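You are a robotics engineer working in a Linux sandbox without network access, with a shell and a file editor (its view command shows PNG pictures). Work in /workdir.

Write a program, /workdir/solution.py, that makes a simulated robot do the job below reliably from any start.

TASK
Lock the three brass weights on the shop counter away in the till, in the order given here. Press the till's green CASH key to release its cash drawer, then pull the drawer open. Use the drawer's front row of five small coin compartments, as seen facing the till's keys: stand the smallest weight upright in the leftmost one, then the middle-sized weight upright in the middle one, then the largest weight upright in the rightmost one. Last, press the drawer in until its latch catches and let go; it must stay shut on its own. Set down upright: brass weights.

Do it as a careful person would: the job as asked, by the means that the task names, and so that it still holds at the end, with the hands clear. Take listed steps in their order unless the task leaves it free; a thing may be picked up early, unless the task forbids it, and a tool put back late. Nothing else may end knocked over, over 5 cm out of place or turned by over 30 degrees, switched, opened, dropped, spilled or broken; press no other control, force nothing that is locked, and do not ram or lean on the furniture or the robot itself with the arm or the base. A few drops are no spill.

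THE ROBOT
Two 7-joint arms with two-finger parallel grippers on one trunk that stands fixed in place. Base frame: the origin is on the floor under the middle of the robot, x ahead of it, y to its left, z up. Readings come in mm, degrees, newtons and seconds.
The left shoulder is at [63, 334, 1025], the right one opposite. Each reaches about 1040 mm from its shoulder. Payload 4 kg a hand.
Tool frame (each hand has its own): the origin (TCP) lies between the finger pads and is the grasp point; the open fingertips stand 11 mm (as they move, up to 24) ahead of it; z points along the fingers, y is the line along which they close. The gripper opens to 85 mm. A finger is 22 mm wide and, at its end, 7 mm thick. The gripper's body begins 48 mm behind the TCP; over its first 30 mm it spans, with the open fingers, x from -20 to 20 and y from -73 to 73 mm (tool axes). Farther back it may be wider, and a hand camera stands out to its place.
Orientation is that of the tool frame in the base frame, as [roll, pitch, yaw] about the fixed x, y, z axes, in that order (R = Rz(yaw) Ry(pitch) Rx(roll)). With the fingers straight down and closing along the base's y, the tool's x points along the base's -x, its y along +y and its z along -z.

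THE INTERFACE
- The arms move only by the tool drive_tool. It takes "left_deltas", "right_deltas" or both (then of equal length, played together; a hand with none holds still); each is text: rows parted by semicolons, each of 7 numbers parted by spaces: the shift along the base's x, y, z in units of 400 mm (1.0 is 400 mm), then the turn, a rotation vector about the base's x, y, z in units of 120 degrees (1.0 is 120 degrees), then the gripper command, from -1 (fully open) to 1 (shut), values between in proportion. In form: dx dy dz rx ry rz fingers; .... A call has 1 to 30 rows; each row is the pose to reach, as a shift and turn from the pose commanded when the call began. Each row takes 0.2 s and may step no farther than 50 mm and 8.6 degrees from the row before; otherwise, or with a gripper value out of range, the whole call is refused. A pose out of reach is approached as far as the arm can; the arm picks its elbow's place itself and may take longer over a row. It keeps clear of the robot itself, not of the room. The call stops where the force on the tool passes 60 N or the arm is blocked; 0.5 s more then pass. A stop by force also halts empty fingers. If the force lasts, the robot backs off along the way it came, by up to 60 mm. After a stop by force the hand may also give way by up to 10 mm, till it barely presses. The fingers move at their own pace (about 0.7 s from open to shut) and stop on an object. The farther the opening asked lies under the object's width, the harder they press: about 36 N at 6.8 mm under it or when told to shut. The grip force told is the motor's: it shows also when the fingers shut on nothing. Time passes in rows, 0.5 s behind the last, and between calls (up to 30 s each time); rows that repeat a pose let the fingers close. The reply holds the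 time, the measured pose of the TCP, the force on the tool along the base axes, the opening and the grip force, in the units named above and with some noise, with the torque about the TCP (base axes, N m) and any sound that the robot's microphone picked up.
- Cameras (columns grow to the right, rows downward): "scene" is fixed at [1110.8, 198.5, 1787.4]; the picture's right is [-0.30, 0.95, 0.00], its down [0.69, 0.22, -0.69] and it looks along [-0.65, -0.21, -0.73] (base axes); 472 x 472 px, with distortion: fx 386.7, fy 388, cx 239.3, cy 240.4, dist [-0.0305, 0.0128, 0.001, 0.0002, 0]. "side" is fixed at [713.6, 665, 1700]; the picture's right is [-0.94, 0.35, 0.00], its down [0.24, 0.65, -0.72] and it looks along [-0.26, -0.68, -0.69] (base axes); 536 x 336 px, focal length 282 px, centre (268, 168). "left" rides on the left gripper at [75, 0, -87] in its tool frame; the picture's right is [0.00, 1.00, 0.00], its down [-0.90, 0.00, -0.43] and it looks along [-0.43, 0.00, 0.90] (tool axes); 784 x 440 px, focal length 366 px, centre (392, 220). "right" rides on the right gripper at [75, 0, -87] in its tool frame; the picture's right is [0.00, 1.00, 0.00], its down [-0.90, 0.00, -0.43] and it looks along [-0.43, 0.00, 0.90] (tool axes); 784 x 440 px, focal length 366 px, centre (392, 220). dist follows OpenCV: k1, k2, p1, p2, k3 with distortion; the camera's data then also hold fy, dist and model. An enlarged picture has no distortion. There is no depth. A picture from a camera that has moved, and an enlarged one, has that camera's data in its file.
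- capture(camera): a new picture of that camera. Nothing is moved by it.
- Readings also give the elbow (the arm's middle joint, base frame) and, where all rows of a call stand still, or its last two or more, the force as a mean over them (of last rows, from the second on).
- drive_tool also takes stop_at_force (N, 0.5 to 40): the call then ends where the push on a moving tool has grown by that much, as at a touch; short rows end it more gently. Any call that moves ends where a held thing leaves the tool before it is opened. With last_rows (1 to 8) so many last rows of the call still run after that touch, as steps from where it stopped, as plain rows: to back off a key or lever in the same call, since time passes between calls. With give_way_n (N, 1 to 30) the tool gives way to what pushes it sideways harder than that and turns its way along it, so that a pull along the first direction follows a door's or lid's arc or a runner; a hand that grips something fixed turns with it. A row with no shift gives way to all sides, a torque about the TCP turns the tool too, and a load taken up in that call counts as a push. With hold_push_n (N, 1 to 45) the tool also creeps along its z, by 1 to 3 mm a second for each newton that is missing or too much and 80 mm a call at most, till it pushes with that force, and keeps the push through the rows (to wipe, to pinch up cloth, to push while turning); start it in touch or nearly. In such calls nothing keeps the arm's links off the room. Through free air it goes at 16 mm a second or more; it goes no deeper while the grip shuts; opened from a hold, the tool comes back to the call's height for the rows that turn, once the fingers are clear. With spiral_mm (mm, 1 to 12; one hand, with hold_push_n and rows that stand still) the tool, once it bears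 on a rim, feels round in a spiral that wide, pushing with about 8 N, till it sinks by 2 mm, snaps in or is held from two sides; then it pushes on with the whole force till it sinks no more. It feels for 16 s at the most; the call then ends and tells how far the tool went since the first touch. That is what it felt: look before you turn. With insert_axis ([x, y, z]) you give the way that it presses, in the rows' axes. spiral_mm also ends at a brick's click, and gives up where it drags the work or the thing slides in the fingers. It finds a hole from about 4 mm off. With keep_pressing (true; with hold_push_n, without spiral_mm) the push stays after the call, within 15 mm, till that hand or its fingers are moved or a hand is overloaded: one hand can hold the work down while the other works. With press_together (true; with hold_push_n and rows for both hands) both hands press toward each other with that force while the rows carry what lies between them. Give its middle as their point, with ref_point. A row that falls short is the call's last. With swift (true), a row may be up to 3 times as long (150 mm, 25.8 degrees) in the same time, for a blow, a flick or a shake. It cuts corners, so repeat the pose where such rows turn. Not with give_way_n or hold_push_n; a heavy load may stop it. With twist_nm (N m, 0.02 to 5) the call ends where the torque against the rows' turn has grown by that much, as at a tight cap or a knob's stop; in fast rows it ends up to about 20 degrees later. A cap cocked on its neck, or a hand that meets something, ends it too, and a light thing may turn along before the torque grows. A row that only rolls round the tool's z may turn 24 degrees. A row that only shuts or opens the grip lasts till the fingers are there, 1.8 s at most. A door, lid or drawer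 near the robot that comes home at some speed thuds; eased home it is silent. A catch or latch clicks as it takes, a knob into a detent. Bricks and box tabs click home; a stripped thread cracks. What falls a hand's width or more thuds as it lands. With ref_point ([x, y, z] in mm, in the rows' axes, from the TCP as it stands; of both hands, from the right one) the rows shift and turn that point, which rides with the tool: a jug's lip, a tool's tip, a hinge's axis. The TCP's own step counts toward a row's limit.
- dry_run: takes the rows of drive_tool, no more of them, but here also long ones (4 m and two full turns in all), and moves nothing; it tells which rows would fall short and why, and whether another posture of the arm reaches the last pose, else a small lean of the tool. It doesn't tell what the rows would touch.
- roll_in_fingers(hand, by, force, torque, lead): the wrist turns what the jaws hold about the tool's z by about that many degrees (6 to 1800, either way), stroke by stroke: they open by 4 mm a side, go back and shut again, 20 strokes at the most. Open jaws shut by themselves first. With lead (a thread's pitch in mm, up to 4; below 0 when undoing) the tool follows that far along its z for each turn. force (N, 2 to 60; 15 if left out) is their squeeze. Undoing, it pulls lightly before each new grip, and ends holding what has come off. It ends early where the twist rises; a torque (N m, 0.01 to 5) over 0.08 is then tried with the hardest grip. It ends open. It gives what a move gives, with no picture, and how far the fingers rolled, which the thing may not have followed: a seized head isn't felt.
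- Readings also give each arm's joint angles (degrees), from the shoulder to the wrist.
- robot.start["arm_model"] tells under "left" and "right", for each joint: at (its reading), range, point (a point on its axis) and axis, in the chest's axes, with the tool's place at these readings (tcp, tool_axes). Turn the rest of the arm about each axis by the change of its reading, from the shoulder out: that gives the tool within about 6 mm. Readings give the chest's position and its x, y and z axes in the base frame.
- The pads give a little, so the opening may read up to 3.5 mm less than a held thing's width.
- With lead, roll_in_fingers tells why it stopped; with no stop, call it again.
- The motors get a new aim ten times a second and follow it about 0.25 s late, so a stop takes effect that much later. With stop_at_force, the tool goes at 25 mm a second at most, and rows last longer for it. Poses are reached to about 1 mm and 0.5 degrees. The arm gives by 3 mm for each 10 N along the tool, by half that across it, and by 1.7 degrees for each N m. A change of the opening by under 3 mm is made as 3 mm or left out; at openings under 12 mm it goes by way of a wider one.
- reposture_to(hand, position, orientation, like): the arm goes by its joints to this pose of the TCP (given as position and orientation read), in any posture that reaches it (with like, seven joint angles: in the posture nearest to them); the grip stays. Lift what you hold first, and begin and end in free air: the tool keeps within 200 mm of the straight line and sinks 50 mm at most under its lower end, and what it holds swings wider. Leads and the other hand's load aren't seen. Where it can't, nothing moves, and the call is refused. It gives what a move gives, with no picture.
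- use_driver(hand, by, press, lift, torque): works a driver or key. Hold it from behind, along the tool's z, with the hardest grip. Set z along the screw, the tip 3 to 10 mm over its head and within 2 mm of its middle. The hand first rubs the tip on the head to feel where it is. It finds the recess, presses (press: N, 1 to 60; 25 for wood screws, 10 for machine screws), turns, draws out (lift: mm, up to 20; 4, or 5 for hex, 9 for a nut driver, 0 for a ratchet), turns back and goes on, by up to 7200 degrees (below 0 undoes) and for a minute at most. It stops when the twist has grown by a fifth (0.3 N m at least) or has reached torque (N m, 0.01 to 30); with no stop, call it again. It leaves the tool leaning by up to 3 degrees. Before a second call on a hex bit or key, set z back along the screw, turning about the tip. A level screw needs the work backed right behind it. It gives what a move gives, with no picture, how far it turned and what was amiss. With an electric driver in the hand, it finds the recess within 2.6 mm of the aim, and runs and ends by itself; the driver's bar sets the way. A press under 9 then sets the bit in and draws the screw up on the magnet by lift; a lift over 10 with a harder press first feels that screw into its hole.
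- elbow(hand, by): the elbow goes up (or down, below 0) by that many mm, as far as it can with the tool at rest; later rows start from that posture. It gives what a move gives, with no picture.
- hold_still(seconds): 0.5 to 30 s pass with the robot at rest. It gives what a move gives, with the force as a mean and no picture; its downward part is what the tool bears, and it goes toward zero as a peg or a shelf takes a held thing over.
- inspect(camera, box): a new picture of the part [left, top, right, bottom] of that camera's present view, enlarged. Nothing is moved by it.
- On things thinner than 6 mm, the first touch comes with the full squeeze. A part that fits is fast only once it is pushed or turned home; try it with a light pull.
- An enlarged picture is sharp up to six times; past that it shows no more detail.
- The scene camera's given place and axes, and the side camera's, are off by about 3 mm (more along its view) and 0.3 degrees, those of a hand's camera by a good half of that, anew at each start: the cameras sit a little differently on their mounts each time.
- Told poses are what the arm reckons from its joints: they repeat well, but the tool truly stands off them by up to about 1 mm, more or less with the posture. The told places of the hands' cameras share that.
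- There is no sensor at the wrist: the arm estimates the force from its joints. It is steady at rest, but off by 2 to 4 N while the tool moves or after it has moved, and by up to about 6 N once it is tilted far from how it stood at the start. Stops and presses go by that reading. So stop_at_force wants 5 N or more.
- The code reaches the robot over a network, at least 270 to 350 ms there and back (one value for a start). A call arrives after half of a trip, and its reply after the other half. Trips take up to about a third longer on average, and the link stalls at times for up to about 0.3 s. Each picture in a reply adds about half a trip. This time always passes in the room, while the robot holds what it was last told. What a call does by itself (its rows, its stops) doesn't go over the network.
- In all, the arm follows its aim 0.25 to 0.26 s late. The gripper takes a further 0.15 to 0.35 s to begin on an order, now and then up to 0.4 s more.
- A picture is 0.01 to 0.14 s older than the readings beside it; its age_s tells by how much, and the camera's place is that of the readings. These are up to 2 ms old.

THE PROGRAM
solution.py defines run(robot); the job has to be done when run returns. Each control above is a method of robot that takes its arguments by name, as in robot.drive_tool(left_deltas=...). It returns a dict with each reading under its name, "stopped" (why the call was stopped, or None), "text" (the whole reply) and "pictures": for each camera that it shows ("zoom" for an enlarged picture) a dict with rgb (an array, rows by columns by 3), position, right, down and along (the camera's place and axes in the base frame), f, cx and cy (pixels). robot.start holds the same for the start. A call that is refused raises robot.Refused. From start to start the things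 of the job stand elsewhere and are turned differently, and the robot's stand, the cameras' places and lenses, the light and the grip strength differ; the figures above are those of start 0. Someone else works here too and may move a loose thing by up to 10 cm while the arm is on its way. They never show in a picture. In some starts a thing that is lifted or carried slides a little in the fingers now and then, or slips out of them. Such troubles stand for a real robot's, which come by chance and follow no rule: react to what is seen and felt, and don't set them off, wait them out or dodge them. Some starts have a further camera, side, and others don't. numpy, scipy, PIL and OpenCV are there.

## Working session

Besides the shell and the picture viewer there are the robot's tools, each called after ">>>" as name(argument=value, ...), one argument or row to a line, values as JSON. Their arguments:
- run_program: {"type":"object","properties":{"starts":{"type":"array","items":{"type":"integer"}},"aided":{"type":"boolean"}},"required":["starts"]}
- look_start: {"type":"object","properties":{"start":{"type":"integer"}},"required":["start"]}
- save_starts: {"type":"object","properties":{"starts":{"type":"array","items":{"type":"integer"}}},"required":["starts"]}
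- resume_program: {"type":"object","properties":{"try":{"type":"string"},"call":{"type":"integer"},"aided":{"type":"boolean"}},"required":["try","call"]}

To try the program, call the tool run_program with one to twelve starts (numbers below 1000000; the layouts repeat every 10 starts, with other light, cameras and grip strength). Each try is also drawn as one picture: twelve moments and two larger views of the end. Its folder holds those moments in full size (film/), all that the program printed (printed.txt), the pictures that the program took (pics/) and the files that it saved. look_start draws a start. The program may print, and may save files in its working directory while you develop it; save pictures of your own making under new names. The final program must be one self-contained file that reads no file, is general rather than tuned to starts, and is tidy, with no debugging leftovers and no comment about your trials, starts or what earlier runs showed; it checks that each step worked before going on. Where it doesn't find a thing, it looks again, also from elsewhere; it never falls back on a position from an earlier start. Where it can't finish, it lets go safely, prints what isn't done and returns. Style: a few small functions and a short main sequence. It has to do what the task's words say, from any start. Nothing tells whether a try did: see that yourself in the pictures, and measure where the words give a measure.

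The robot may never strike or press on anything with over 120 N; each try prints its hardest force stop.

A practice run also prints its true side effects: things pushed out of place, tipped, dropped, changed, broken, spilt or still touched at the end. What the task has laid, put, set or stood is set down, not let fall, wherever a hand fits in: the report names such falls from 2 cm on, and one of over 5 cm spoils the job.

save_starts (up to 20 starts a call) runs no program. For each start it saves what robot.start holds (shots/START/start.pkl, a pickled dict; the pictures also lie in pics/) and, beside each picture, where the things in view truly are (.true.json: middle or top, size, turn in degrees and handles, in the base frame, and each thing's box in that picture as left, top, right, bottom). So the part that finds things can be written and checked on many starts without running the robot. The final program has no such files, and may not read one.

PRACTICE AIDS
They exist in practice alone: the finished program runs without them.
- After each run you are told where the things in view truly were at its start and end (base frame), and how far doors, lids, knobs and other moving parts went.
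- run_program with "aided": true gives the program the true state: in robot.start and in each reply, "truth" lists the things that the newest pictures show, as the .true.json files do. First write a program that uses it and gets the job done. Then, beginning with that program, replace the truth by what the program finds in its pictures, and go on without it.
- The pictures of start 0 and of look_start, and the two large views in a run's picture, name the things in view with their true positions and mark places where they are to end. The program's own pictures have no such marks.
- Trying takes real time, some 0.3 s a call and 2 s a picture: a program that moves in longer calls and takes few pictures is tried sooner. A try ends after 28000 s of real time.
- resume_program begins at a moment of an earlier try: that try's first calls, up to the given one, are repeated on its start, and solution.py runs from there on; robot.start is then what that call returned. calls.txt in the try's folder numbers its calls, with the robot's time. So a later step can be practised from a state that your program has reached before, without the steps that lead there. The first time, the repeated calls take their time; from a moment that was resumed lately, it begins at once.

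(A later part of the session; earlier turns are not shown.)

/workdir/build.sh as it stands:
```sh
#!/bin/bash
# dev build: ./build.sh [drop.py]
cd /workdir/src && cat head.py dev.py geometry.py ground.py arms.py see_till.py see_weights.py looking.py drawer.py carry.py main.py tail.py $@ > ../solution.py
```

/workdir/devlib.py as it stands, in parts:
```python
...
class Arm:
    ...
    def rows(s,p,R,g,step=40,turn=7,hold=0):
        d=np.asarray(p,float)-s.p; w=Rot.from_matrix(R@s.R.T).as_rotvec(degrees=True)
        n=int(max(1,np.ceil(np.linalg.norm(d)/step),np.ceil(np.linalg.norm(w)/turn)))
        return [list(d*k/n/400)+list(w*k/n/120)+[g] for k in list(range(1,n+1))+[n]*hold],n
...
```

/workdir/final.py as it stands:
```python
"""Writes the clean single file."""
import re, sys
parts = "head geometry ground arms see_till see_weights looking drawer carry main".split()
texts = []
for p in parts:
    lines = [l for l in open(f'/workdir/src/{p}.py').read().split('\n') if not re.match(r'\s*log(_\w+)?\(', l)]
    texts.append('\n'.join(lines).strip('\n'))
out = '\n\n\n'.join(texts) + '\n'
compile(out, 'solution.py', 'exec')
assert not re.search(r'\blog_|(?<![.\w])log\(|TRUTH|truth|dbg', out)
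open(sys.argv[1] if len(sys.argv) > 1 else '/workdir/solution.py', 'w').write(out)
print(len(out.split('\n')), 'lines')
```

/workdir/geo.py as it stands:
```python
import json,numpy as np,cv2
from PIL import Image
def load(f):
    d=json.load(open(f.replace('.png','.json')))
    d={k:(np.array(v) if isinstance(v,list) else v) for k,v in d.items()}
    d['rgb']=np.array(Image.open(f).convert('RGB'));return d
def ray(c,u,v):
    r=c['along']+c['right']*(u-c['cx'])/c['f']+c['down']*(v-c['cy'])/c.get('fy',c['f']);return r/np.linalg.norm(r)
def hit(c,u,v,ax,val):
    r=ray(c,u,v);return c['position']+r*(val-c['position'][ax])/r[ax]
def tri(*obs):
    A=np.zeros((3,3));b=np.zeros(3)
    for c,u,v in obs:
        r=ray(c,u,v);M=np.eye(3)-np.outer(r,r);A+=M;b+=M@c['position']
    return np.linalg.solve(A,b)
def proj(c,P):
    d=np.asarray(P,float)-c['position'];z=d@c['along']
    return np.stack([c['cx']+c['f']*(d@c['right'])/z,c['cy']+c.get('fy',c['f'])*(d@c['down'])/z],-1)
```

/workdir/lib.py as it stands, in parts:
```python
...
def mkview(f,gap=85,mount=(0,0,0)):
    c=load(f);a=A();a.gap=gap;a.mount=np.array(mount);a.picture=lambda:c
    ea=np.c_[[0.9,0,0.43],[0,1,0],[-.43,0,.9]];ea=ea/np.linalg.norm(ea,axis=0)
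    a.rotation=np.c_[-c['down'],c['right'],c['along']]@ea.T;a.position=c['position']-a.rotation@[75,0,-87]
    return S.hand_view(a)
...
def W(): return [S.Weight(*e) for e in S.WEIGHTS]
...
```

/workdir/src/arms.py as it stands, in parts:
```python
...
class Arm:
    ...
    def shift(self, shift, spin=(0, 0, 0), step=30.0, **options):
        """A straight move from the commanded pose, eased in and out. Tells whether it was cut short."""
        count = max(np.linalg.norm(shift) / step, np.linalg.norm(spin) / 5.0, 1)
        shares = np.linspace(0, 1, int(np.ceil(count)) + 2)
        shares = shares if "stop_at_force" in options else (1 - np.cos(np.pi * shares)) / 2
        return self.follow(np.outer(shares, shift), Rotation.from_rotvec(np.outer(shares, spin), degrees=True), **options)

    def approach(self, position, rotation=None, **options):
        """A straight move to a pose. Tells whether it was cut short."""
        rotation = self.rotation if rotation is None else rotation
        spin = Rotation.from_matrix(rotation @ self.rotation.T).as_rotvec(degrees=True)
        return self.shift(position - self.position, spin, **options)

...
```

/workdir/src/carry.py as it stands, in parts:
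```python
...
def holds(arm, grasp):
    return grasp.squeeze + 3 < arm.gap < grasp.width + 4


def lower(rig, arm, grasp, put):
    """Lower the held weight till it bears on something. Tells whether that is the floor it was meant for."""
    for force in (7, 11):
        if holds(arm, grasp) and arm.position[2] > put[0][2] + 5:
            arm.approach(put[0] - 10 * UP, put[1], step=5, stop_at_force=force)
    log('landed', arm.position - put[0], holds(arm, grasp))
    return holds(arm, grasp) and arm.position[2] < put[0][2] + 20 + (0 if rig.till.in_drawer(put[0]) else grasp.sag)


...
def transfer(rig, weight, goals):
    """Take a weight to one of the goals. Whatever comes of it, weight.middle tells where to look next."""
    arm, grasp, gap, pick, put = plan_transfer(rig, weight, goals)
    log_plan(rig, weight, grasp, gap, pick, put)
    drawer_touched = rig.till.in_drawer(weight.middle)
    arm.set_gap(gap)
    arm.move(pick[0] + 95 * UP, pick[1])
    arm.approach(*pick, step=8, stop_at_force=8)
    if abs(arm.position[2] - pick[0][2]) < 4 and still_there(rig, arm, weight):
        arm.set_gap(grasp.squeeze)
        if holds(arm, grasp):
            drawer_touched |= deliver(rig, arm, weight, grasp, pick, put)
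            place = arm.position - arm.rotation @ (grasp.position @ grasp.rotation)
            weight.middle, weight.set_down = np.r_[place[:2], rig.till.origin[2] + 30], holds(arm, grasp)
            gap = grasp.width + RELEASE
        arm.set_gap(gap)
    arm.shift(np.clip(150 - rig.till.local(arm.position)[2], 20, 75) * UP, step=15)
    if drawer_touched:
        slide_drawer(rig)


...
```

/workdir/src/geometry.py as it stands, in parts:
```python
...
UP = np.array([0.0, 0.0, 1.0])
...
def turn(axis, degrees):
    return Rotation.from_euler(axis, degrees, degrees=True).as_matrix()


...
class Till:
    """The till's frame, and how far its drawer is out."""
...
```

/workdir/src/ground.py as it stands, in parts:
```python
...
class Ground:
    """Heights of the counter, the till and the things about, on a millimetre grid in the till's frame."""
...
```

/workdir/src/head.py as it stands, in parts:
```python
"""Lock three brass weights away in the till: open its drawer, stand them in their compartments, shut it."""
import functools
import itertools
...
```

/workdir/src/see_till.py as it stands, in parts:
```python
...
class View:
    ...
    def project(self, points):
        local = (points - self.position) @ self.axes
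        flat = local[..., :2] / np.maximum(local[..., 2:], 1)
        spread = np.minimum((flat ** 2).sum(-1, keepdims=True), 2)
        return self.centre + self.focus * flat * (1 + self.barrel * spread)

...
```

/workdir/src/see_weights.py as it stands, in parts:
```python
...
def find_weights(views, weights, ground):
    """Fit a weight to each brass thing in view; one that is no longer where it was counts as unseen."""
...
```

```bash
cd /workdir; sed -n 655,673p runs/013_start7/log.txt | cut -c1-420; sed -i 's/^import functools/import contextlib\nimport functools/' src/head.py; head -8 src/head.py; python final.py /tmp/final_check.py && python -m pyflakes /tmp/final_check.py
```

```text
no plan there is no room for the fingers
chosen right 9 -73.2 78.0 7 [18, 10]
  repose left [ 199.6  620.1 1260.7] [-37.1  -4.4  25.   71.4   1.4 102.2 137.5] [-42.7  -3.8  20.2  71.1   0.8 102.4 138.2] None 1272.8
  repose right [ 387.5  -70.3 1112.1] [ 43.4  -0.7 -21.1 109.7  44.4  59.3 -84.5] [ 65.1  -1.3   0.  110.4  44.9  59.5 -85.2] None 1282.7
PLAN large cost 8.0 w 42 gap 50 pick [-48.6  99.3  57.6] tilt 42 x [ 0.7 -0.   0.7] z [ 0.7 -0.  -0.7] put [110.4 310.4  33.7] tilt 48 x [-0.5 -0.5 -0.7] z [ 0.5  0.5 -0.7]
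  drive right 1 [ 387.5  -70.2 1112.1] gap 50.4 0.0 F [1.2, -2.6, -0.5] 1284.3 ['stops so far: 7']
  drive right 2 [ 387.5  -70.2 1112.1] gap 50.4 0.2 F [1.4, -2.6, -0.4] 1285.6 ['stops so far: 7']
  drive right 5 [ 447.   -70.6 1034.8] gap 50.4 0.0 F [-0.5, -1.6, 0.2] 1287.5 ['stops so far: 7']
  drive right 13 [446.8 -69.6 939.6] gap 50.4 0.1 F [0.9, -2.3, 0.7] 1292.2 ['stops so far: 7']
PIC 505_right.png 50.4 [-0.78, 0.3, 1.36] [('till c', [430.0, -170.0, 916.0], None, None, 235.3), ('small ', [352.0, -44.0, 920.0], 0, -167.0, None), ('middle', [348.0, -168.0, 925.0], 0, 77.0, None), ('large ', [451.0, -70.0, 924.0], 90, -90.0, None)]
there [2.4 3. ] 0.854655734450735
  drive right 1 [446.8 -70.7 939.5] gap 43.7 39.7 F [0.6, -4.5, 0.5] 1298.8 ['stops so far: 7']
  drive right 2 [446.8 -70.7 939.5] gap 43.7 39.5 F [0.7, -4.5, 0.5] 1300.1 ['stops so far: 7']
carry [[-49, 99, 57], [-49, 99, 84], [-41, 100, 118], [-23, 103, 134], [-7, 110, 159], [9, 117, 187], [27, 125, 194], [45, 133, 204], [61, 145, 206], [71, 162, 207], [74, 181, 206], [80, 199, 197], [87, 215, 172], [95, 228, 143], [104, 245, 155], [111, 263, 167], [111, 283, 166], [111, 302, 157], [110, 310, 141]] lean 0
  drive right 30 [ 607.7   93.4 1048.8] gap 40.8 32.1 F [0.0, 0.4, -5.8] 1307.3 ['stops so far: 7']
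  drive right 6 [ 607.   140.7 1022.3] gap 40.8 31.7 F [0.5, 0.3, -3.3] 1309.4 ['stops so far: 7']
  drive right 25 [606.8 140.8 933.3] gap 40.8 31.9 F [-2.6, -0.9, -2.6] 1314.6 ['stops so far: 7', 'stopped in row 22 (right hand): the force on the tool changed by as much as was asked; the commanded pose now ']
  drive right 7 [605.1 138.9 926.6] gap 40.8 32.4 F [-0.4, 0.6, -3.7] 1316.2 ['stops so far: 8, the hardest at 60 N', 'stopped in row 4 (right hand): the force on the tool passed its limit at 60 N (the readings are from after the']
landed [-1.5 -1.6 10.8] True
"""Lock three brass weights away in the till: open its drawer, stand them in their compartments, shut it."""
import contextlib
import functools
import itertools
from dataclasses import dataclass

import cv2
import numpy as np
1387 lines
python3.13: No module named pyflakes
```

```bash
cd /workdir; python - <<'E'
def sub(f,a,b):
    s=open('src/'+f).read(); assert s.count(a)==1,(f,a,s.count(a)); open('src/'+f,'w').write(s.replace(a,b))
sub('carry.py','''    for force in (7, 11):
        if holds(arm, grasp) and arm.position[2] > put[0][2] + 5:
            arm.approach(put[0] - 10 * UP, put[1], step=5, stop_at_force=force)
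''','''    if holds(arm, grasp):
        arm.approach(put[0] - 10 * UP, put[1], step=5, stop_at_force=7)
    if holds(arm, grasp) and arm.position[2] > put[0][2] + 5:
        arm.shift(10 * UP)
        arm.approach(put[0] - 10 * UP, put[1], step=5, stop_at_force=11)
''')
E
export OMP_NUM_THREADS=1 OPENBLAS_NUM_THREADS=1; ./build.sh; timeout 500 python fake.py 0 4 2>&1 | cut -c1-200; python final.py
```

```text
== 0
chosen left 219 9.9 13.8 278 [212, 80]
chosen left 907 -6.4 6.1 326 [1148, 130]
PLAN small cost 1.8 w 25 gap 49 pick [124.  239.   32.9] tilt 0 x [0. 1. 0.] z [ 0.  0. -1.] put [-131.   125.    56.1] tilt 0 x [0. 1. 0.] z [ 0.  0. -1.]
carry [[124, 239, 33], [124, 239, 59], [119, 234, 105], [104, 216, 150], [87, 198, 193], [66, 151, 195], [29, 122, 185], [5, 106, 148], [-16, 93, 109], [-65, 91, 113], [-113, 113, 113], [-131, 125, 10
chosen left 109 6.4 13.8 298 [480, 573]
t 13 miss 0.0
chosen left 16 14.5 9.0 238 [387, 41]
chosen left 2299 10.9 7.5 224 [2443, 24]
PLAN middle cost 1.8 w 31 gap 55 pick [104.  529.   37.3] tilt 0 x [0. 1. 0.] z [ 0.  0. -1.] put [-127.     0.    60.1] tilt 0 x [0. 1. 0.] z [ 0.  0. -1.]
carry [[104, 529, 37], [104, 529, 64], [142, 507, 73], [170, 463, 73], [167, 414, 81], [160, 362, 81], [159, 310, 82], [139, 261, 81], [122, 237, 104], [107, 220, 150], [90, 203, 196], [71, 159, 199],
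chosen right 17 7.5 9.0 321 [308, 677]
t 24 miss 0.0
chosen left 17 8.2 9.0 262 [380, 68]
chosen left 1049 6.3 16.5 289 [713, 113]
PLAN large cost 3.5 w 42 gap 66 pick [102.6 444.2  50.2] tilt 22 x [ 0.2 -0.9  0.4] z [ 0.1 -0.4 -0.9] put [-133.6 -119.8   72.7] tilt 22 x [-0.2 -0.9  0.4] z [-0.1 -0.4 -0.9]
carry [[103, 444, 50], [103, 444, 77], [139, 432, 91], [159, 385, 94], [159, 334, 94], [153, 283, 94], [130, 247, 95], [110, 235, 143], [93, 218, 190], [80, 186, 219], [59, 146, 210], [17, 124, 201], 
chosen left 114 10.8 13.8 300 [182, 718]
t 38 miss 0.0
== 4
chosen left 6 11.3 11.0 206 [347, 20]
chosen left 41 0.6 22.8 146 [197, 0]
PLAN small cost 0.0 w 25 gap 49 pick [124.6 213.2  28. ] tilt 12 x [ 0.3  0.9 -0.2] z [-0.1 -0.2 -1. ] put [-134.1  121.8   51.2] tilt 12 x [ 0.3 -0.9 -0.2] z [-0.1  0.2 -1. ]
carry [[125, 213, 28], [125, 213, 55], [125, 213, 108], [118, 213, 153], [102, 210, 187], [88, 195, 195], [82, 174, 195], [74, 155, 191], [60, 138, 189], [43, 126, 180], [25, 116, 172], [10, 106, 143]
chosen left 0 13.5 9.0 264 [751, 277]
t 12 miss 0.0
chosen left 17 12.6 9.0 190 [678, 7]
chosen left 2470 15.0 7.5 126 [4536, 0]
PLAN middle cost 1.8 w 31 gap 55 pick [103.9 499.9  37.3] tilt 0 x [ 0. -1.  0.] z [ 0.  0. -1.] put [-127.    -0.    60.1] tilt 0 x [ 0. -1.  0.] z [ 0.  0. -1.]
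carry [[104, 500, 37], [104, 500, 64], [139, 471, 73], [169, 427, 73], [164, 378, 81], [160, 325, 81], [160, 290, 114], [148, 245, 126], [118, 219, 132], [98, 207, 180], [78, 168, 198], [48, 129, 191]
chosen left 1 13.6 9.0 318 [642, 335]
t 24 miss 0.0
chosen left 16 13.4 9.0 189 [677, 17]
chosen left 2448 16.5 6.5 118 [3720, 0]
PLAN large cost 3.5 w 42 gap 66 pick [103.9 409.4  51.3] tilt 0 x [ 0.3 -1.   0. ] z [ 0.  0. -1.] put [-135.  -125.    73.8] tilt 0 x [ 0.3 -1.   0. ] z [ 0.  0. -1.]
carry [[104, 409, 51], [104, 409, 78], [141, 396, 94], [160, 347, 95], [160, 296, 101], [156, 262, 134], [130, 231, 140], [110, 219, 188], [90, 191, 220], [67, 148, 212], [26, 123, 203], [-1, 105, 166
chosen left 700 10.7 13.8 373 [456, 345]
t 34 miss 0.0
1389 lines
```

>>> run_program(
  starts=[20,24,28],
  aided=false,
)

```text
start 20: the program ran to its end; ended at 604 s after 217 calls; force stops 0; side effects: none; picture: runs/014_start20/film.png
truly, at the start (base frame, mm): till cash key middle [667.0, -289.0, 1034.0], slid to -0.0 (shut 0.0, open 2.0); till cash drawer middle [715.0, -170.0, 916.0], slid to 0.0 (shut 0.0, open 300.0); small brass weight middle [670.0, 69.0, 897.0], turned 90.0 degrees; left till coin slot top [633.0, -45.0, 903.0], turned -90.0 degrees; middle brass weight middle [650.0, 359.0, 902.0], turned 90.0 degrees; large brass weight middle [650.0, 269.0, 910.0], turned 90.0 degrees; right till coin slot top [633.0, -295.0, 903.0], turned -90.0 degrees; till one key middle [690.0, -145.0, 1041.0], slid to -0.0 (shut 0.0, open 2.0)
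truly, at the end (base frame, mm): till cash key middle [667.0, -289.0, 1034.0], slid to -0.0 (shut 0.0, open 2.0); till cash drawer middle [715.0, -170.0, 916.0], slid to -0.0 (shut 0.0, open 300.0); small brass weight middle [636.0, -43.0, 920.0], turned 81.0 degrees; middle brass weight middle [631.0, -168.0, 925.0], turned 42.0 degrees; large brass weight middle [632.0, -294.0, 933.0], turned 60.0 degrees; till one key middle [690.0, -145.0, 1041.0], slid to -0.0 (shut 0.0, open 2.0); till five key middle [713.0, -169.0, 1048.0], slid to -0.0 (shut 0.0, open 2.0); till void key middle [736.0, -289.0, 1056.0], slid to -0.0 (shut 0.0, open 2.0); rubber stamp middle [640.0, 169.0, 919.0], turned 90.0 degrees
truly, parts that move: till cash key slides from 0 (shut) to 2 (open) mm: -0 at the start, -0 to 1.5 on the way, -0 at the end; till cash drawer slides from 0 (shut) to 300 (open) mm: 0 at the start, 0 to 220.6 on the way, -0 at the end; till one key slides from 0 (shut) to 2 (open) mm: -0 at the start, -0 to -0 on the way, -0 at the end; till five key slides from 0 (shut) to 2 (open) mm: -0 at the start, -0 to -0 on the way, -0 at the end; till void key slides from 0 (shut) to 2 (open) mm: -0 at the start, -0 to -0 on the way, -0 at the end; shop counter fourth drawer slides from 0 (shut) to 340 (open) mm: 0 at the start, 0 to 0 on the way, 0 at the end; shop counter third drawer slides from 0 (shut) to 340 (open) mm: 0 at the start, 0 to 0 on the way, 0 at the end
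Not done: the small weight does not stand in its compartment.
Not done: the middle weight does not stand in its compartment.
Not done: the large weight does not stand in its compartment.

start 24: the program ran to its end; ended at 452 s after 151 calls; force stops 0; side effects: none; picture: runs/014_start24/film.png
truly, at the start (base frame, mm): till cash key middle [676.0, 267.0, 1034.0], slid to -0.0 (shut 0.0, open 2.0); till cash drawer middle [626.0, 385.0, 916.0], slid to 0.0 (shut 0.0, open 300.0); small brass weight middle [445.0, 502.0, 897.0], turned 135.0 degrees; middle brass weight middle [226.0, 693.0, 902.0], turned 135.0 degrees; large brass weight middle [290.0, 629.0, 910.0], turned 135.0 degrees; till one key middle [590.0, 385.0, 1041.0], slid to -0.0 (shut 0.0, open 2.0); rubber stamp middle [354.0, 552.0, 919.0], turned 135.0 degrees; till five key middle [624.0, 385.0, 1048.0], slid to -0.0 (shut 0.0, open 2.0)
truly, at the end (base frame, mm): till cash key middle [676.0, 267.0, 1034.0], slid to -0.0 (shut 0.0, open 2.0); till cash drawer middle [626.0, 385.0, 916.0], slid to -0.0 (shut 0.0, open 300.0); small brass weight middle [482.0, 418.0, 920.0], turned -30.0 degrees; middle brass weight middle [573.0, 332.0, 925.0], turned 135.0 degrees; large brass weight middle [656.0, 238.0, 933.0], turned 135.0 degrees; till one key middle [590.0, 385.0, 1041.0], slid to -0.0 (shut 0.0, open 2.0); till five key middle [624.0, 385.0, 1048.0], slid to -0.0 (shut 0.0, open 2.0); till void key middle [725.0, 316.0, 1056.0], slid to -0.0 (shut 0.0, open 2.0); rubber stamp middle [354.0, 552.0, 919.0], turned 135.0 degrees
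truly, parts that move: till cash key slides from 0 (shut) to 2 (open) mm: -0 at the start, -0 to 1.4 on the way, -0 at the end; till cash drawer slides from 0 (shut) to 300 (open) mm: 0 at the start, 0 to 220.4 on the way, -0 at the end; till one key slides from 0 (shut) to 2 (open) mm: -0 at the start, -0 to -0 on the way, -0 at the end; till five key slides from 0 (shut) to 2 (open) mm: -0 at the start, -0 to -0 on the way, -0 at the end; till void key slides from 0 (shut) to 2 (open) mm: -0 at the start, -0 to -0 on the way, -0 at the end; shop counter fourth drawer slides from 0 (shut) to 340 (open) mm: 0 at the start, 0 to 0 on the way, 0 at the end
Not done: the small weight does not stand in its compartment.
Not done: the middle weight does not stand in its compartment.
Not done: the large weight does not stand in its compartment.

start 28: the program ran to its end; ended at 626 s after 230 calls; force stops 0; side effects: none; picture: runs/014_start28/film.png
truly, at the start (base frame, mm): till cash key middle [747.0, 267.0, 1034.0], slid to -0.0 (shut 0.0, open 2.0); till cash drawer middle [697.0, 385.0, 916.0], slid to 0.0 (shut 0.0, open 300.0); small brass weight middle [515.0, 503.0, 897.0], turned 135.0 degrees; middle brass weight middle [296.0, 694.0, 902.0], turned 135.0 degrees; large brass weight middle [359.0, 631.0, 910.0], turned 135.0 degrees; till one key middle [661.0, 385.0, 1041.0], slid to -0.0 (shut 0.0, open 2.0); rubber stamp middle [423.0, 553.0, 919.0], turned 135.0 degrees; till five key middle [694.0, 385.0, 1048.0], slid to -0.0 (shut 0.0, open 2.0)
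truly, at the end (base frame, mm): till cash key middle [747.0, 267.0, 1034.0], slid to -0.0 (shut 0.0, open 2.0); till cash drawer middle [697.0, 385.0, 916.0], slid to -0.0 (shut 0.0, open 300.0); small brass weight middle [542.0, 585.0, 897.0], turned 134.0 degrees; middle brass weight middle [644.0, 332.0, 925.0], turned 135.0 degrees; large brass weight middle [725.0, 238.0, 933.0], turned 135.0 degrees; till one key middle [661.0, 385.0, 1041.0], slid to -0.0 (shut 0.0, open 2.0); till five key middle [694.0, 385.0, 1048.0], slid to -0.0 (shut 0.0, open 2.0); till void key middle [795.0, 316.0, 1056.0], slid to -0.0 (shut 0.0, open 2.0); rubber stamp middle [423.0, 553.0, 919.0], turned 135.0 degrees
truly, parts that move: till cash key slides from 0 (shut) to 2 (open) mm: -0 at the start, -0 to 1.4 on the way, -0 at the end; till cash drawer slides from 0 (shut) to 300 (open) mm: 0 at the start, 0 to 218.9 on the way, -0 at the end; till one key slides from 0 (shut) to 2 (open) mm: -0 at the start, -0 to -0 on the way, -0 at the end; till five key slides from 0 (shut) to 2 (open) mm: -0 at the start, -0 to -0 on the way, -0 at the end; till void key slides from 0 (shut) to 2 (open) mm: -0 at the start, -0 to -0 on the way, -0 at the end; shop counter fourth drawer slides from 0 (shut) to 340 (open) mm: 0 at the start, 0 to 0 on the way, 0 at the end; next customer button slides from 0 (shut) to 4 (open) mm: -0 at the start, -0 to -0 on the way, -0 at the end; shop counter third drawer slides from 0 (shut) to 340 (open) mm: 0 at the start, 0 to 0 on the way, 0 at the end
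Not done: the small weight does not stand in its compartment.
Not done: the middle weight does not stand in its compartment.
Not done: the large weight does not stand in its compartment.
```

View /workdir/runs/014_start28/film.png

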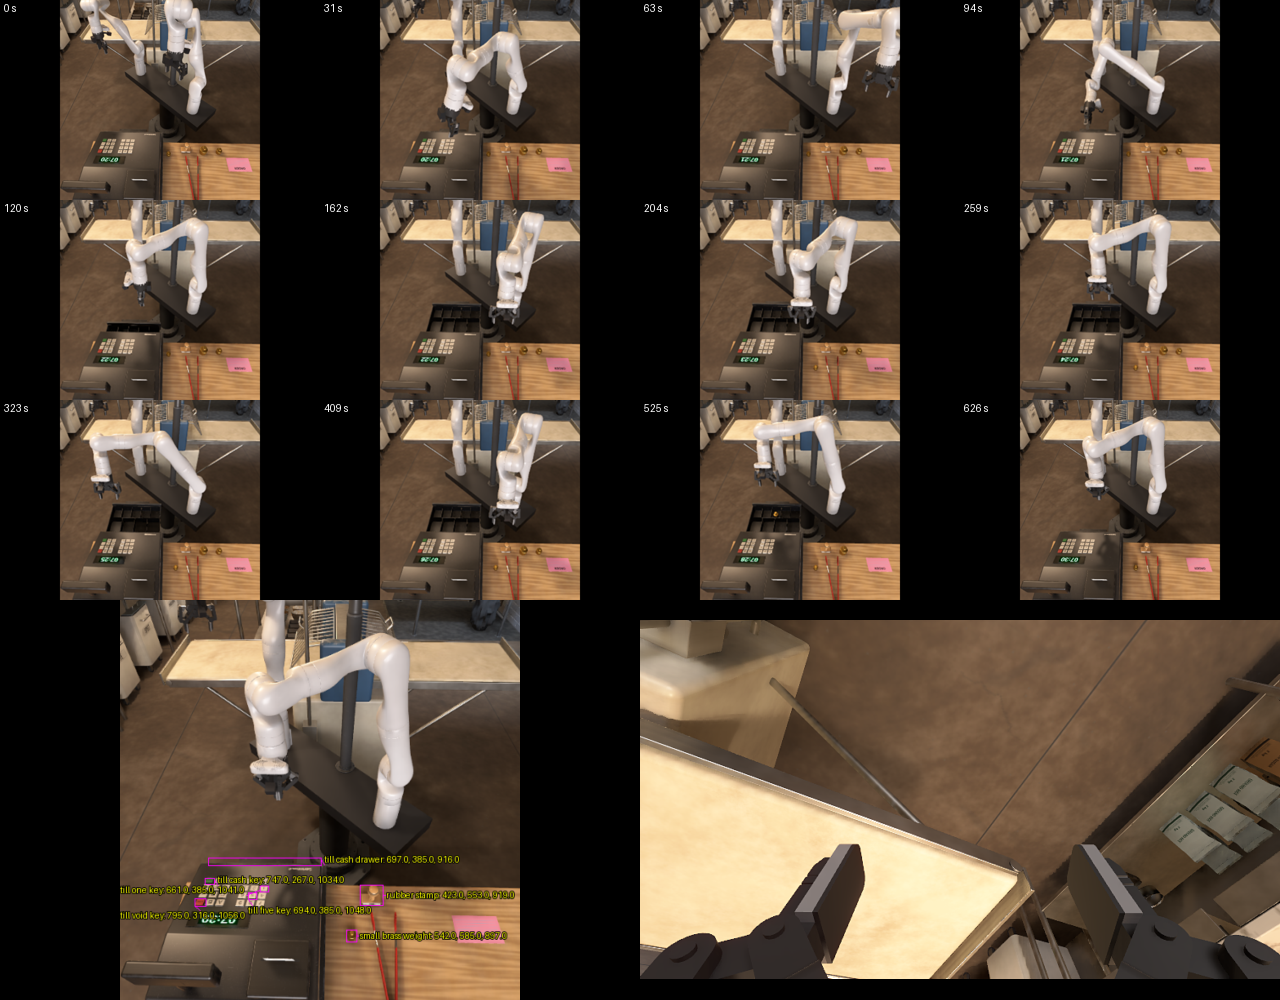

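```bash
cd /workdir; ls runs/014_start28 runs/014_start28/pics | head -120 | tr '\n' ' '; grep -n "capture\|reposture" runs/014_start28/calls.txt | cut -c1-150 | head -90; cat mont.py
```

```text
runs/014_start28: calls.txt film film.png pics printed.txt solution.py  runs/014_start28/pics: 000_left.json 000_left.png 000_right.json 000_right.png 000_scene.json 000_scene.png 000_side.json 000_side.png 005_left.json 005_left.png 008_left.json 008_left.png 011_left.json 011_left.png 016_right.json 016_right.png 019_right.json 019_right.png 021_right.json 021_right.png 070_left.json 070_left.png 072_left.json 072_left.png 077_left.json 077_left.png 079_left.json 079_left.png 086_left.json 086_left.png 096_left.json 096_left.png 098_left.json 098_left.png 102_left.json 102_left.png 104_left.json 104_left.png 109_left.json 109_left.png 111_left.json 111_left.png 116_left.json 116_left.png 118_left.json 118_left.png 123_left.json 123_left.png 125_left.json 125_left.png 129_left.json 129_left.png 131_left.json 131_left.png 136_left.json 136_left.png 138_left.json 138_left.png 143_left.json 143_left.png 145_left.json 145_left.png 150_left.json 150_left.png 152_left.json 152_left.png 157_left.json 157_left.png 159_left.json 159_left.png 164_left.json 164_left.png 166_left.json 166_left.png 170_left.json 170_left.png 172_left.json 172_left.png 177_left.json 177_left.png 179_left.json 179_left.png 183_left.json 183_left.png 185_left.json 185_left.png 188_left.json 188_left.png 190_left.json 190_left.png 195_left.json 195_left.png 197_left.json 197_left.png 201_left.json 201_left.png 203_left.json 203_left.png 211_left.json 211_left.png 226_left.json 226_left.png 228_left.json 228_left.png 233_left.json 233_left.png 235_left.json 235_left.png 243_left.json 243_left.png 258_left.json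 1:1 13.3 s reposture_to
2:2 19.5 s reposture_to
3:3 19.9 s capture
4:4 26.0 s reposture_to
5:5 26.4 s capture
6:6 31.2 s reposture_to
7:7 31.5 s capture
8:8 38.0 s reposture_to
9:9 43.4 s reposture_to
10:10 43.7 s capture
11:11 50.7 s reposture_to
12:12 51.1 s capture
13:13 55.3 s reposture_to
14:14 55.6 s capture
15:15 63.4 s reposture_to
16:16 67.6 s reposture_to
22:22 88.1 s reposture_to
34:34 120.4 s reposture_to
46:46 144.5 s reposture_to
50:50 149.4 s capture
52:52 151.9 s capture
54:54 163.9 s reposture_to
56:56 165.5 s capture
58:58 168.0 s capture
59:59 183.3 s reposture_to
64:64 193.3 s capture
68:68 204.3 s reposture_to
72:72 208.7 s capture
74:74 211.0 s capture
75:75 218.3 s reposture_to
77:77 220.4 s capture
79:79 222.7 s capture
81:81 233.3 s reposture_to
83:83 235.5 s capture
85:85 237.9 s capture
87:87 248.9 s reposture_to
89:89 250.9 s capture
91:91 253.2 s capture
93:93 261.1 s reposture_to
95:95 262.6 s capture
97:97 265.1 s capture
98:98 273.5 s reposture_to
100:100 275.6 s capture
102:102 278.1 s capture
104:104 289.8 s reposture_to
106:106 291.8 s capture
108:108 294.2 s capture
110:110 312.7 s reposture_to
112:112 314.7 s capture
114:114 317.2 s capture
116:116 328.3 s reposture_to
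118:118 330.3 s capture
120:120 332.8 s capture
122:122 347.8 s reposture_to
124:124 349.9 s capture
126:126 352.1 s capture
128:128 366.1 s reposture_to
130:130 368.1 s capture
132:132 370.4 s capture
134:134 377.9 s reposture_to
136:136 380.1 s capture
138:138 382.4 s capture
140:140 393.1 s reposture_to
142:142 394.7 s capture
144:144 397.0 s capture
145:145 407.8 s reposture_to
147:147 409.4 s capture
149:149 411.6 s capture
150:150 419.4 s reposture_to
152:152 421.4 s capture
154:154 423.6 s capture
156:156 435.1 s reposture_to
158:158 437.1 s capture
160:160 439.4 s capture
162:162 449.7 s reposture_to
164:164 451.8 s capture
166:166 454.1 s capture
168:168 470.9 s reposture_to
173:173 480.4 s capture
183:183 509.6 s reposture_to
187:187 514.7 s capture
189:189 517.0 s capture
191:191 529.2 s reposture_to
193:193 531.3 s capture
195:195 533.5 s capture
197:197 547.5 s reposture_to
202:202 557.3 s capture
212:212 588.4 s reposture_to
216:216 593.4 s capture
218:218 595.7 s capture
import sys,glob
from PIL import Image, ImageDraw
def mont(files,out,n=2,scale=1.0,gamma=1.0):
    ims=[Image.open(f).convert('RGB') for f in files]
    if gamma!=1: ims=[i.point(lambda v:int(255*(v/255)**gamma)) for i in ims]
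    ims=[i.resize((int(i.width*scale),int(i.height*scale)),Image.LANCZOS) for i in ims]
    w=max(i.width for i in ims);h=max(i.height for i in ims)
    M=Image.new('RGB',(w*n,h*((len(ims)-1+n)//n)))
    for k,i in enumerate(ims):
        ImageDraw.Draw(i).text((3,3),'/'.join(files[k].split('/')[-3::2]),fill=(0,255,255)); M.paste(i,((k%n)*w,(k//n)*h))
    M.save(out)
if __name__=='__main__':
    mont(sys.argv[5:],sys.argv[1],int(sys.argv[2]),float(sys.argv[3]),float(sys.argv[4]))
```

```bash
cd /workdir; P=runs/014_start28/pics; python mont.py my/a.png 2 1 1 $P/079_left.png $P/086_left.png $P/096_left.png $P/098_left.png $P/102_left.png $P/104_left.png; cat t_replay.py lib.py
```

```text
from lib import *
import fake
S=fake.S
import lib; 
run,upto,name=sys.argv[1],int(sys.argv[2]),sys.argv[3]
f,rig=fake.setup(int(run.split('start')[1])%20);g=None
for k,(till,pics,l) in enumerate(looks(run)):
    if g is None: g=lib.S.Ground(till);ws=W()
    vs=[mkview(*p[:3]) for p in pics];lib.S.map_things(vs,g);lib.S.find_weights(vs,ws,g)
    for w in ws:
        if w.seen:g.forget(w.points(),8)
    if k==upto:break
rig.till,rig.ground,rig.weights=g.till,g,ws
w=[w for w in ws if w.name==name][0];g.update([o for o in ws if o is not w])
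print(g.till.local(w.middle),w.axis@S.turn('z',g.till.heading))
for gr in S.grasps(w.size):
    c=S.hand_poses(rig,gr,[w.middle],[w.axis],(24,14,7))[0]
    if len(c):print(round(gr.width),gr.cost,c)
for ly in (0,1):print([(round(c),g.till.local(m).round().tolist()) for c,m,a in S.counter_goals(rig,w,ly)[::5 if ly else 1]])
m=cv2.applyColorMap(np.clip(g.top*2.55,0,255).astype('u1'),cv2.COLORMAP_JET)[...,::-1].copy();m[(g.top==0)]=110;m[(g.top==0)&~g.known]=60
m[g.cells(w.points())]=255
Image.fromarray(m[100:700,780:1750][::-1,::-1]).save('my/a.png')
import re,ast,glob,json,time,sys,importlib.util,numpy as np,cv2
from PIL import Image
from geo import load
spec=importlib.util.spec_from_file_location('sol','/workdir/solution.py');S=importlib.util.module_from_spec(spec);spec.loader.exec_module(S)
sys.modules['sol']=S
S.log=lambda *a:None
np.set_printoptions(precision=1,suppress=True,linewidth=220)
class A: pass
def mkview(f,gap=85,mount=(0,0,0)):
    c=load(f);a=A();a.gap=gap;a.mount=np.array(mount);a.picture=lambda:c
    ea=np.c_[[0.9,0,0.43],[0,1,0],[-.43,0,.9]];ea=ea/np.linalg.norm(ea,axis=0)
    a.rotation=np.c_[-c['down'],c['right'],c['along']]@ea.T;a.position=c['position']-a.rotation@[75,0,-87]
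    return S.hand_view(a)
def looks(run):
    """yields (till, [pic lines], look line)"""
    pics=[];till=None
    for l in open(f'runs/{run}/log.txt'):
        if l.startswith('till '):
            m=re.match(r'till \[(.*?)\] (\S+)',l);till=(np.array(m[1].split(),float),float(m[2]))
        if l.startswith('PIC'):
            m=re.match(r'PIC (\S+) (\S+) (\[.*?\]) (.*)',l);pics.append((f'runs/{run}/pics/'+m[1],float(m[2]),ast.literal_eval(m[3]),ast.literal_eval(m[4])))
        if l.startswith('LOOK'):
            t=S.Till(*till);t.out=float(re.search(r'out (\S+)',l)[1]);yield t,pics[-2:],l
def W(): return [S.Weight(*e) for e in S.WEIGHTS]
def draw(v,ws):
    im=v.rgb.copy()
    for w in ws:
        if w.seen:
            P=w.points();k=(P-w.middle)@w.axis/w.size+.55
            for q in (P[k<.96],P[k>1.19]): cv2.polylines(im,[cv2.convexHull((v.project(q)*16).astype('i4'))],True,(0,255,255),1,cv2.LINE_8,4)
    return im.clip(0,255).astype('u1')
```

View /workdir/my/a.png

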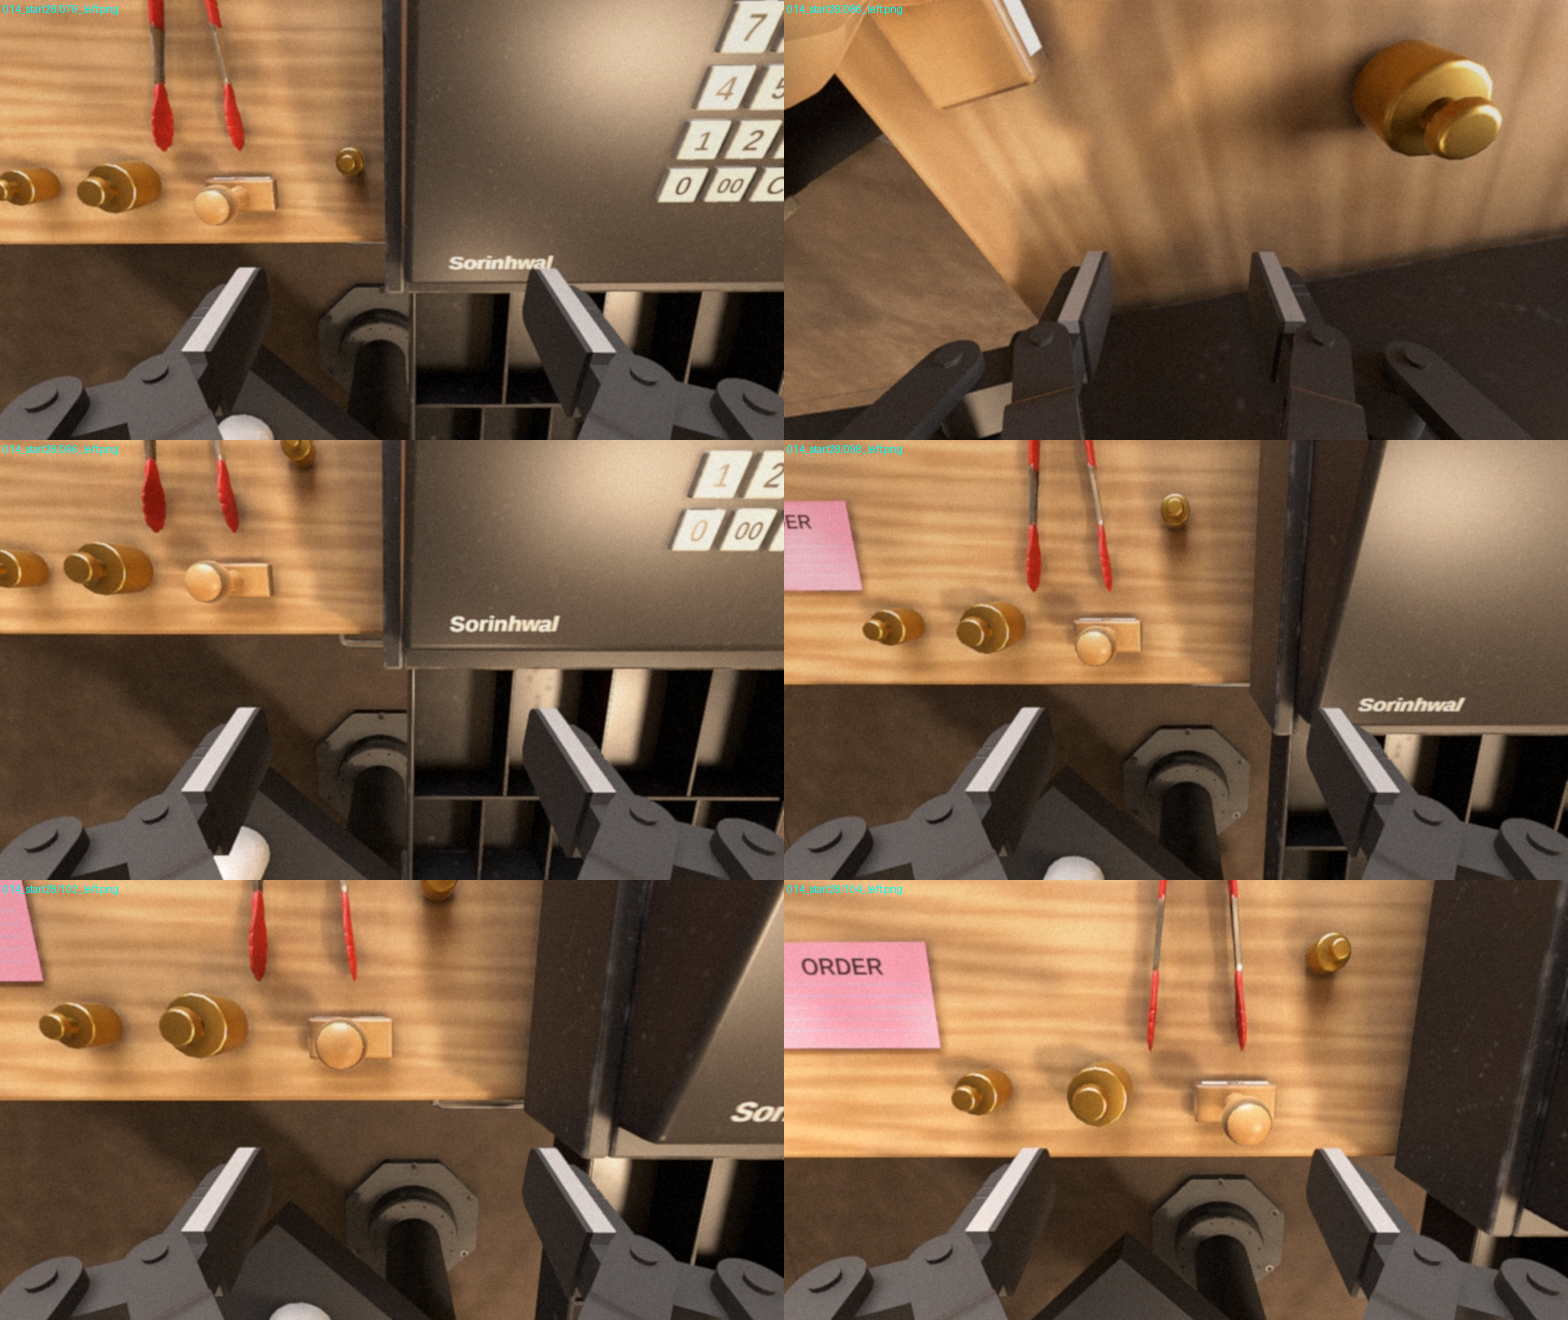

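```bash
cd /workdir; export OMP_NUM_THREADS=1 OPENBLAS_NUM_THREADS=1; ./build.sh; cat > t_pairs.py <<'E'
from lib import *
import os
run=sys.argv[1];x,y,h=map(float,sys.argv[2:5])
till=S.Till(np.array([x,y,880])-S.turn('z',h)@[169,0,0],h);till.out=220
fs=sorted(glob.glob(f'runs/{run}/pics/*t.png'));n=lambda f:int(os.path.basename(f)[:3])
pairs=[(a,b) for a,b in zip(fs,fs[1:]) if n(b)-n(a)==2 and n(a)>40]
g=S.Ground(till);ws=W();S.log=lambda *a:print(*a)
for a,b in pairs:
    print(n(a),n(b));vs=[mkview(a),mkview(b)];S.find_weights(vs,ws,g)
    if len(sys.argv)>5: print('   px',[v.project(np.array(eval(sys.argv[5]),float)).round() for v in vs])
E
timeout 550 python t_pairs.py 014_start28 697 385 45 "[542,585,897]" 2>&1 | cut -c1-150
```

```text
70 72
  fit [127.2 211.5  19. ] 29 25.1 0.91 1.31 [127.6 210.6  13.8] [0. 0. 1.] None
  fit [107.6 409.9  34. ] 43 42.9 0.95 1.32 [107.8 408.7  23.6] [0. 0. 1.] None
  fit [107.3 498.   22. ] 37 31.6 0.93 1.46 [107.3 499.5  17.4] [0. 0. 1.] None
   px [array([551.,  -2.]), array([433.,  77.])]
77 79
  fit [127.6 209.2  16. ] 25 25.1 0.87 1.15 [128.3 209.3  13.8] [ 0. -0.  1.] (np.float64(1.1497867947828717), np.float64(1.1397584120155735))
  fit [107.5 406.6  31. ] 49 42.9 0.91 1.33 [107.9 408.6  23.6] [0. 0. 1.] None
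   px [array([391.,   9.]), array([297.,  74.])]
96 98
  fit [107.3 400.4  37. ] 53 42.9 0.89 1.24 [107.7 408.8  23.6] [0. 0. 1.] None
   px [array([293.,  10.]), array([387.,  75.])]
102 104
  fit [107.3 407.8  31. ] 49 42.9 0.92 1.3 [107.8 410.1  23.6] [ 0. -0.  1.] None
  fit [107.6 492.3  28. ] 41 31.6 0.92 1.42 [107.7 499.7  17.4] [0. 0. 1.] None
   px [array([436.,  -1.]), array([541.,  78.])]
109 111
   px [array([431., 201.]), array([526., 263.])]
116 118
   px [array([ 193., -258.]), array([  87., -168.])]
123 125
   px [array([239.,  59.]), array([166., 104.])]
129 131
   px [array([  39., -521.]), array([ 174., -403.])]
136 138
  fit [107. 404.  10.] 47 42.9 0.81 1.15 [106.7 410.7  23.6] [ 0. -0.  1.] (np.float64(1.1473371585050223), np.float64(1.1726357945249148))
  fit [106.8 500.2  22. ] 32 31.6 0.95 1.33 [106.6 500.9  17.4] [0. 0. 1.] None
   px [array([773.,  -3.]), array([861.,  78.])]
143 145
   px [array([ -95., -269.]), array([-193., -164.])]
150 152
  fit [105.6 500.   16. ] 36 31.6 0.94 1.33 [107.  500.5  17.4] [0. 0. 1.] None
   px [array([726., 203.]), array([811., 264.])]
157 159
   px [array([-147., -515.]), array([-256., -402.])]
164 166
   px [array([1106.,    4.]), array([1185.,   73.])]
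170 172
   px [array([1119.,  205.]), array([994., 265.])]
177 179
  fit [107.1 421.9  37. ] 66 42.9 0.83 1.09 [107.7 408.5  23.6] [ 0. -0.  1.] (np.float64(1.0851472821678512), np.float64(0.6165946517141322))
  fit [107.4 508.   10. ] 42 31.6 0.9 1.31 [107.8 497.2  17.4] [0. 0. 1.] None
   px [array([300.,  16.]), array([385.,  75.])]
183 185
  fit [107.4 406.4  34. ] 46 42.9 0.93 1.37 [108.4 408.8  23.6] [0. 0. 1.] None
  fit [107.8 500.8  16. ] 40 31.6 0.93 1.41 [108.2 498.4  17.4] [0. 0. 1.] None
   px [array([426.,  27.]), array([513.,  85.])]
188 190
   px [array([430., 200.]), array([525., 262.])]
195 197
   px [array([  75., -260.]), array([ 198., -169.])]
201 203
  fit [108.1 414.   34. ] 46 42.9 0.88 1.25 [107.2 411.1  23.6] [0. 0. 1.] None
  fit [107.2 499.6  22. ] 32 31.6 0.94 1.34 [107.2 499.9  17.4] [0. 0. 1.] None
   px [array([828., -52.]), array([703.,  27.])]
226 228
  fit [-121.1   -2.6   49. ] 31 31.6 0.9 1.55 [-122.7   -3.7   40.4] [0. 0. 1.] None
   px [array([  -8., -531.]), array([-129., -408.])]
233 235
  fit [107.5 410.6  31. ] 43 42.9 0.92 1.27 [106.9 410.5  23.6] [0. 0. 1.] None
   px [array([575., -49.]), array([680.,  30.])]
258 260
  fit [-122.    -3.2   49. ] 33 31.6 0.94 1.54 [-122.5   -3.9   40.4] [0. 0. 1.] None
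  fit [-128.3 -125.7   58. ] 40 42.9 0.88 1.49 [-131.6 -127.7   46.6] [ 0. -0.  1.] None
   px [array([-251., -562.]), array([-357., -430.])]
```

```bash
cd /workdir; export OMP_NUM_THREADS=1 OPENBLAS_NUM_THREADS=1; cat > t_ev.py <<'E'
from lib import *
fs=sys.argv[1:];rows=[]
for f in fs:
    v=mkview(f);e=v.evidence
    im=np.stack([np.clip(e,0,1)*255,np.clip(e,0,1)*255,np.clip(-e,0,1)*120],-1)
    rows.append(np.hstack([v.rgb,im]))
Image.fromarray(np.vstack(rows).astype('u1')).save('my/a.png')
E
P=runs/014_start28/pics; python t_ev.py $P/109_left.png $P/111_left.png $P/098_left.png
```

```text
(no output)
```

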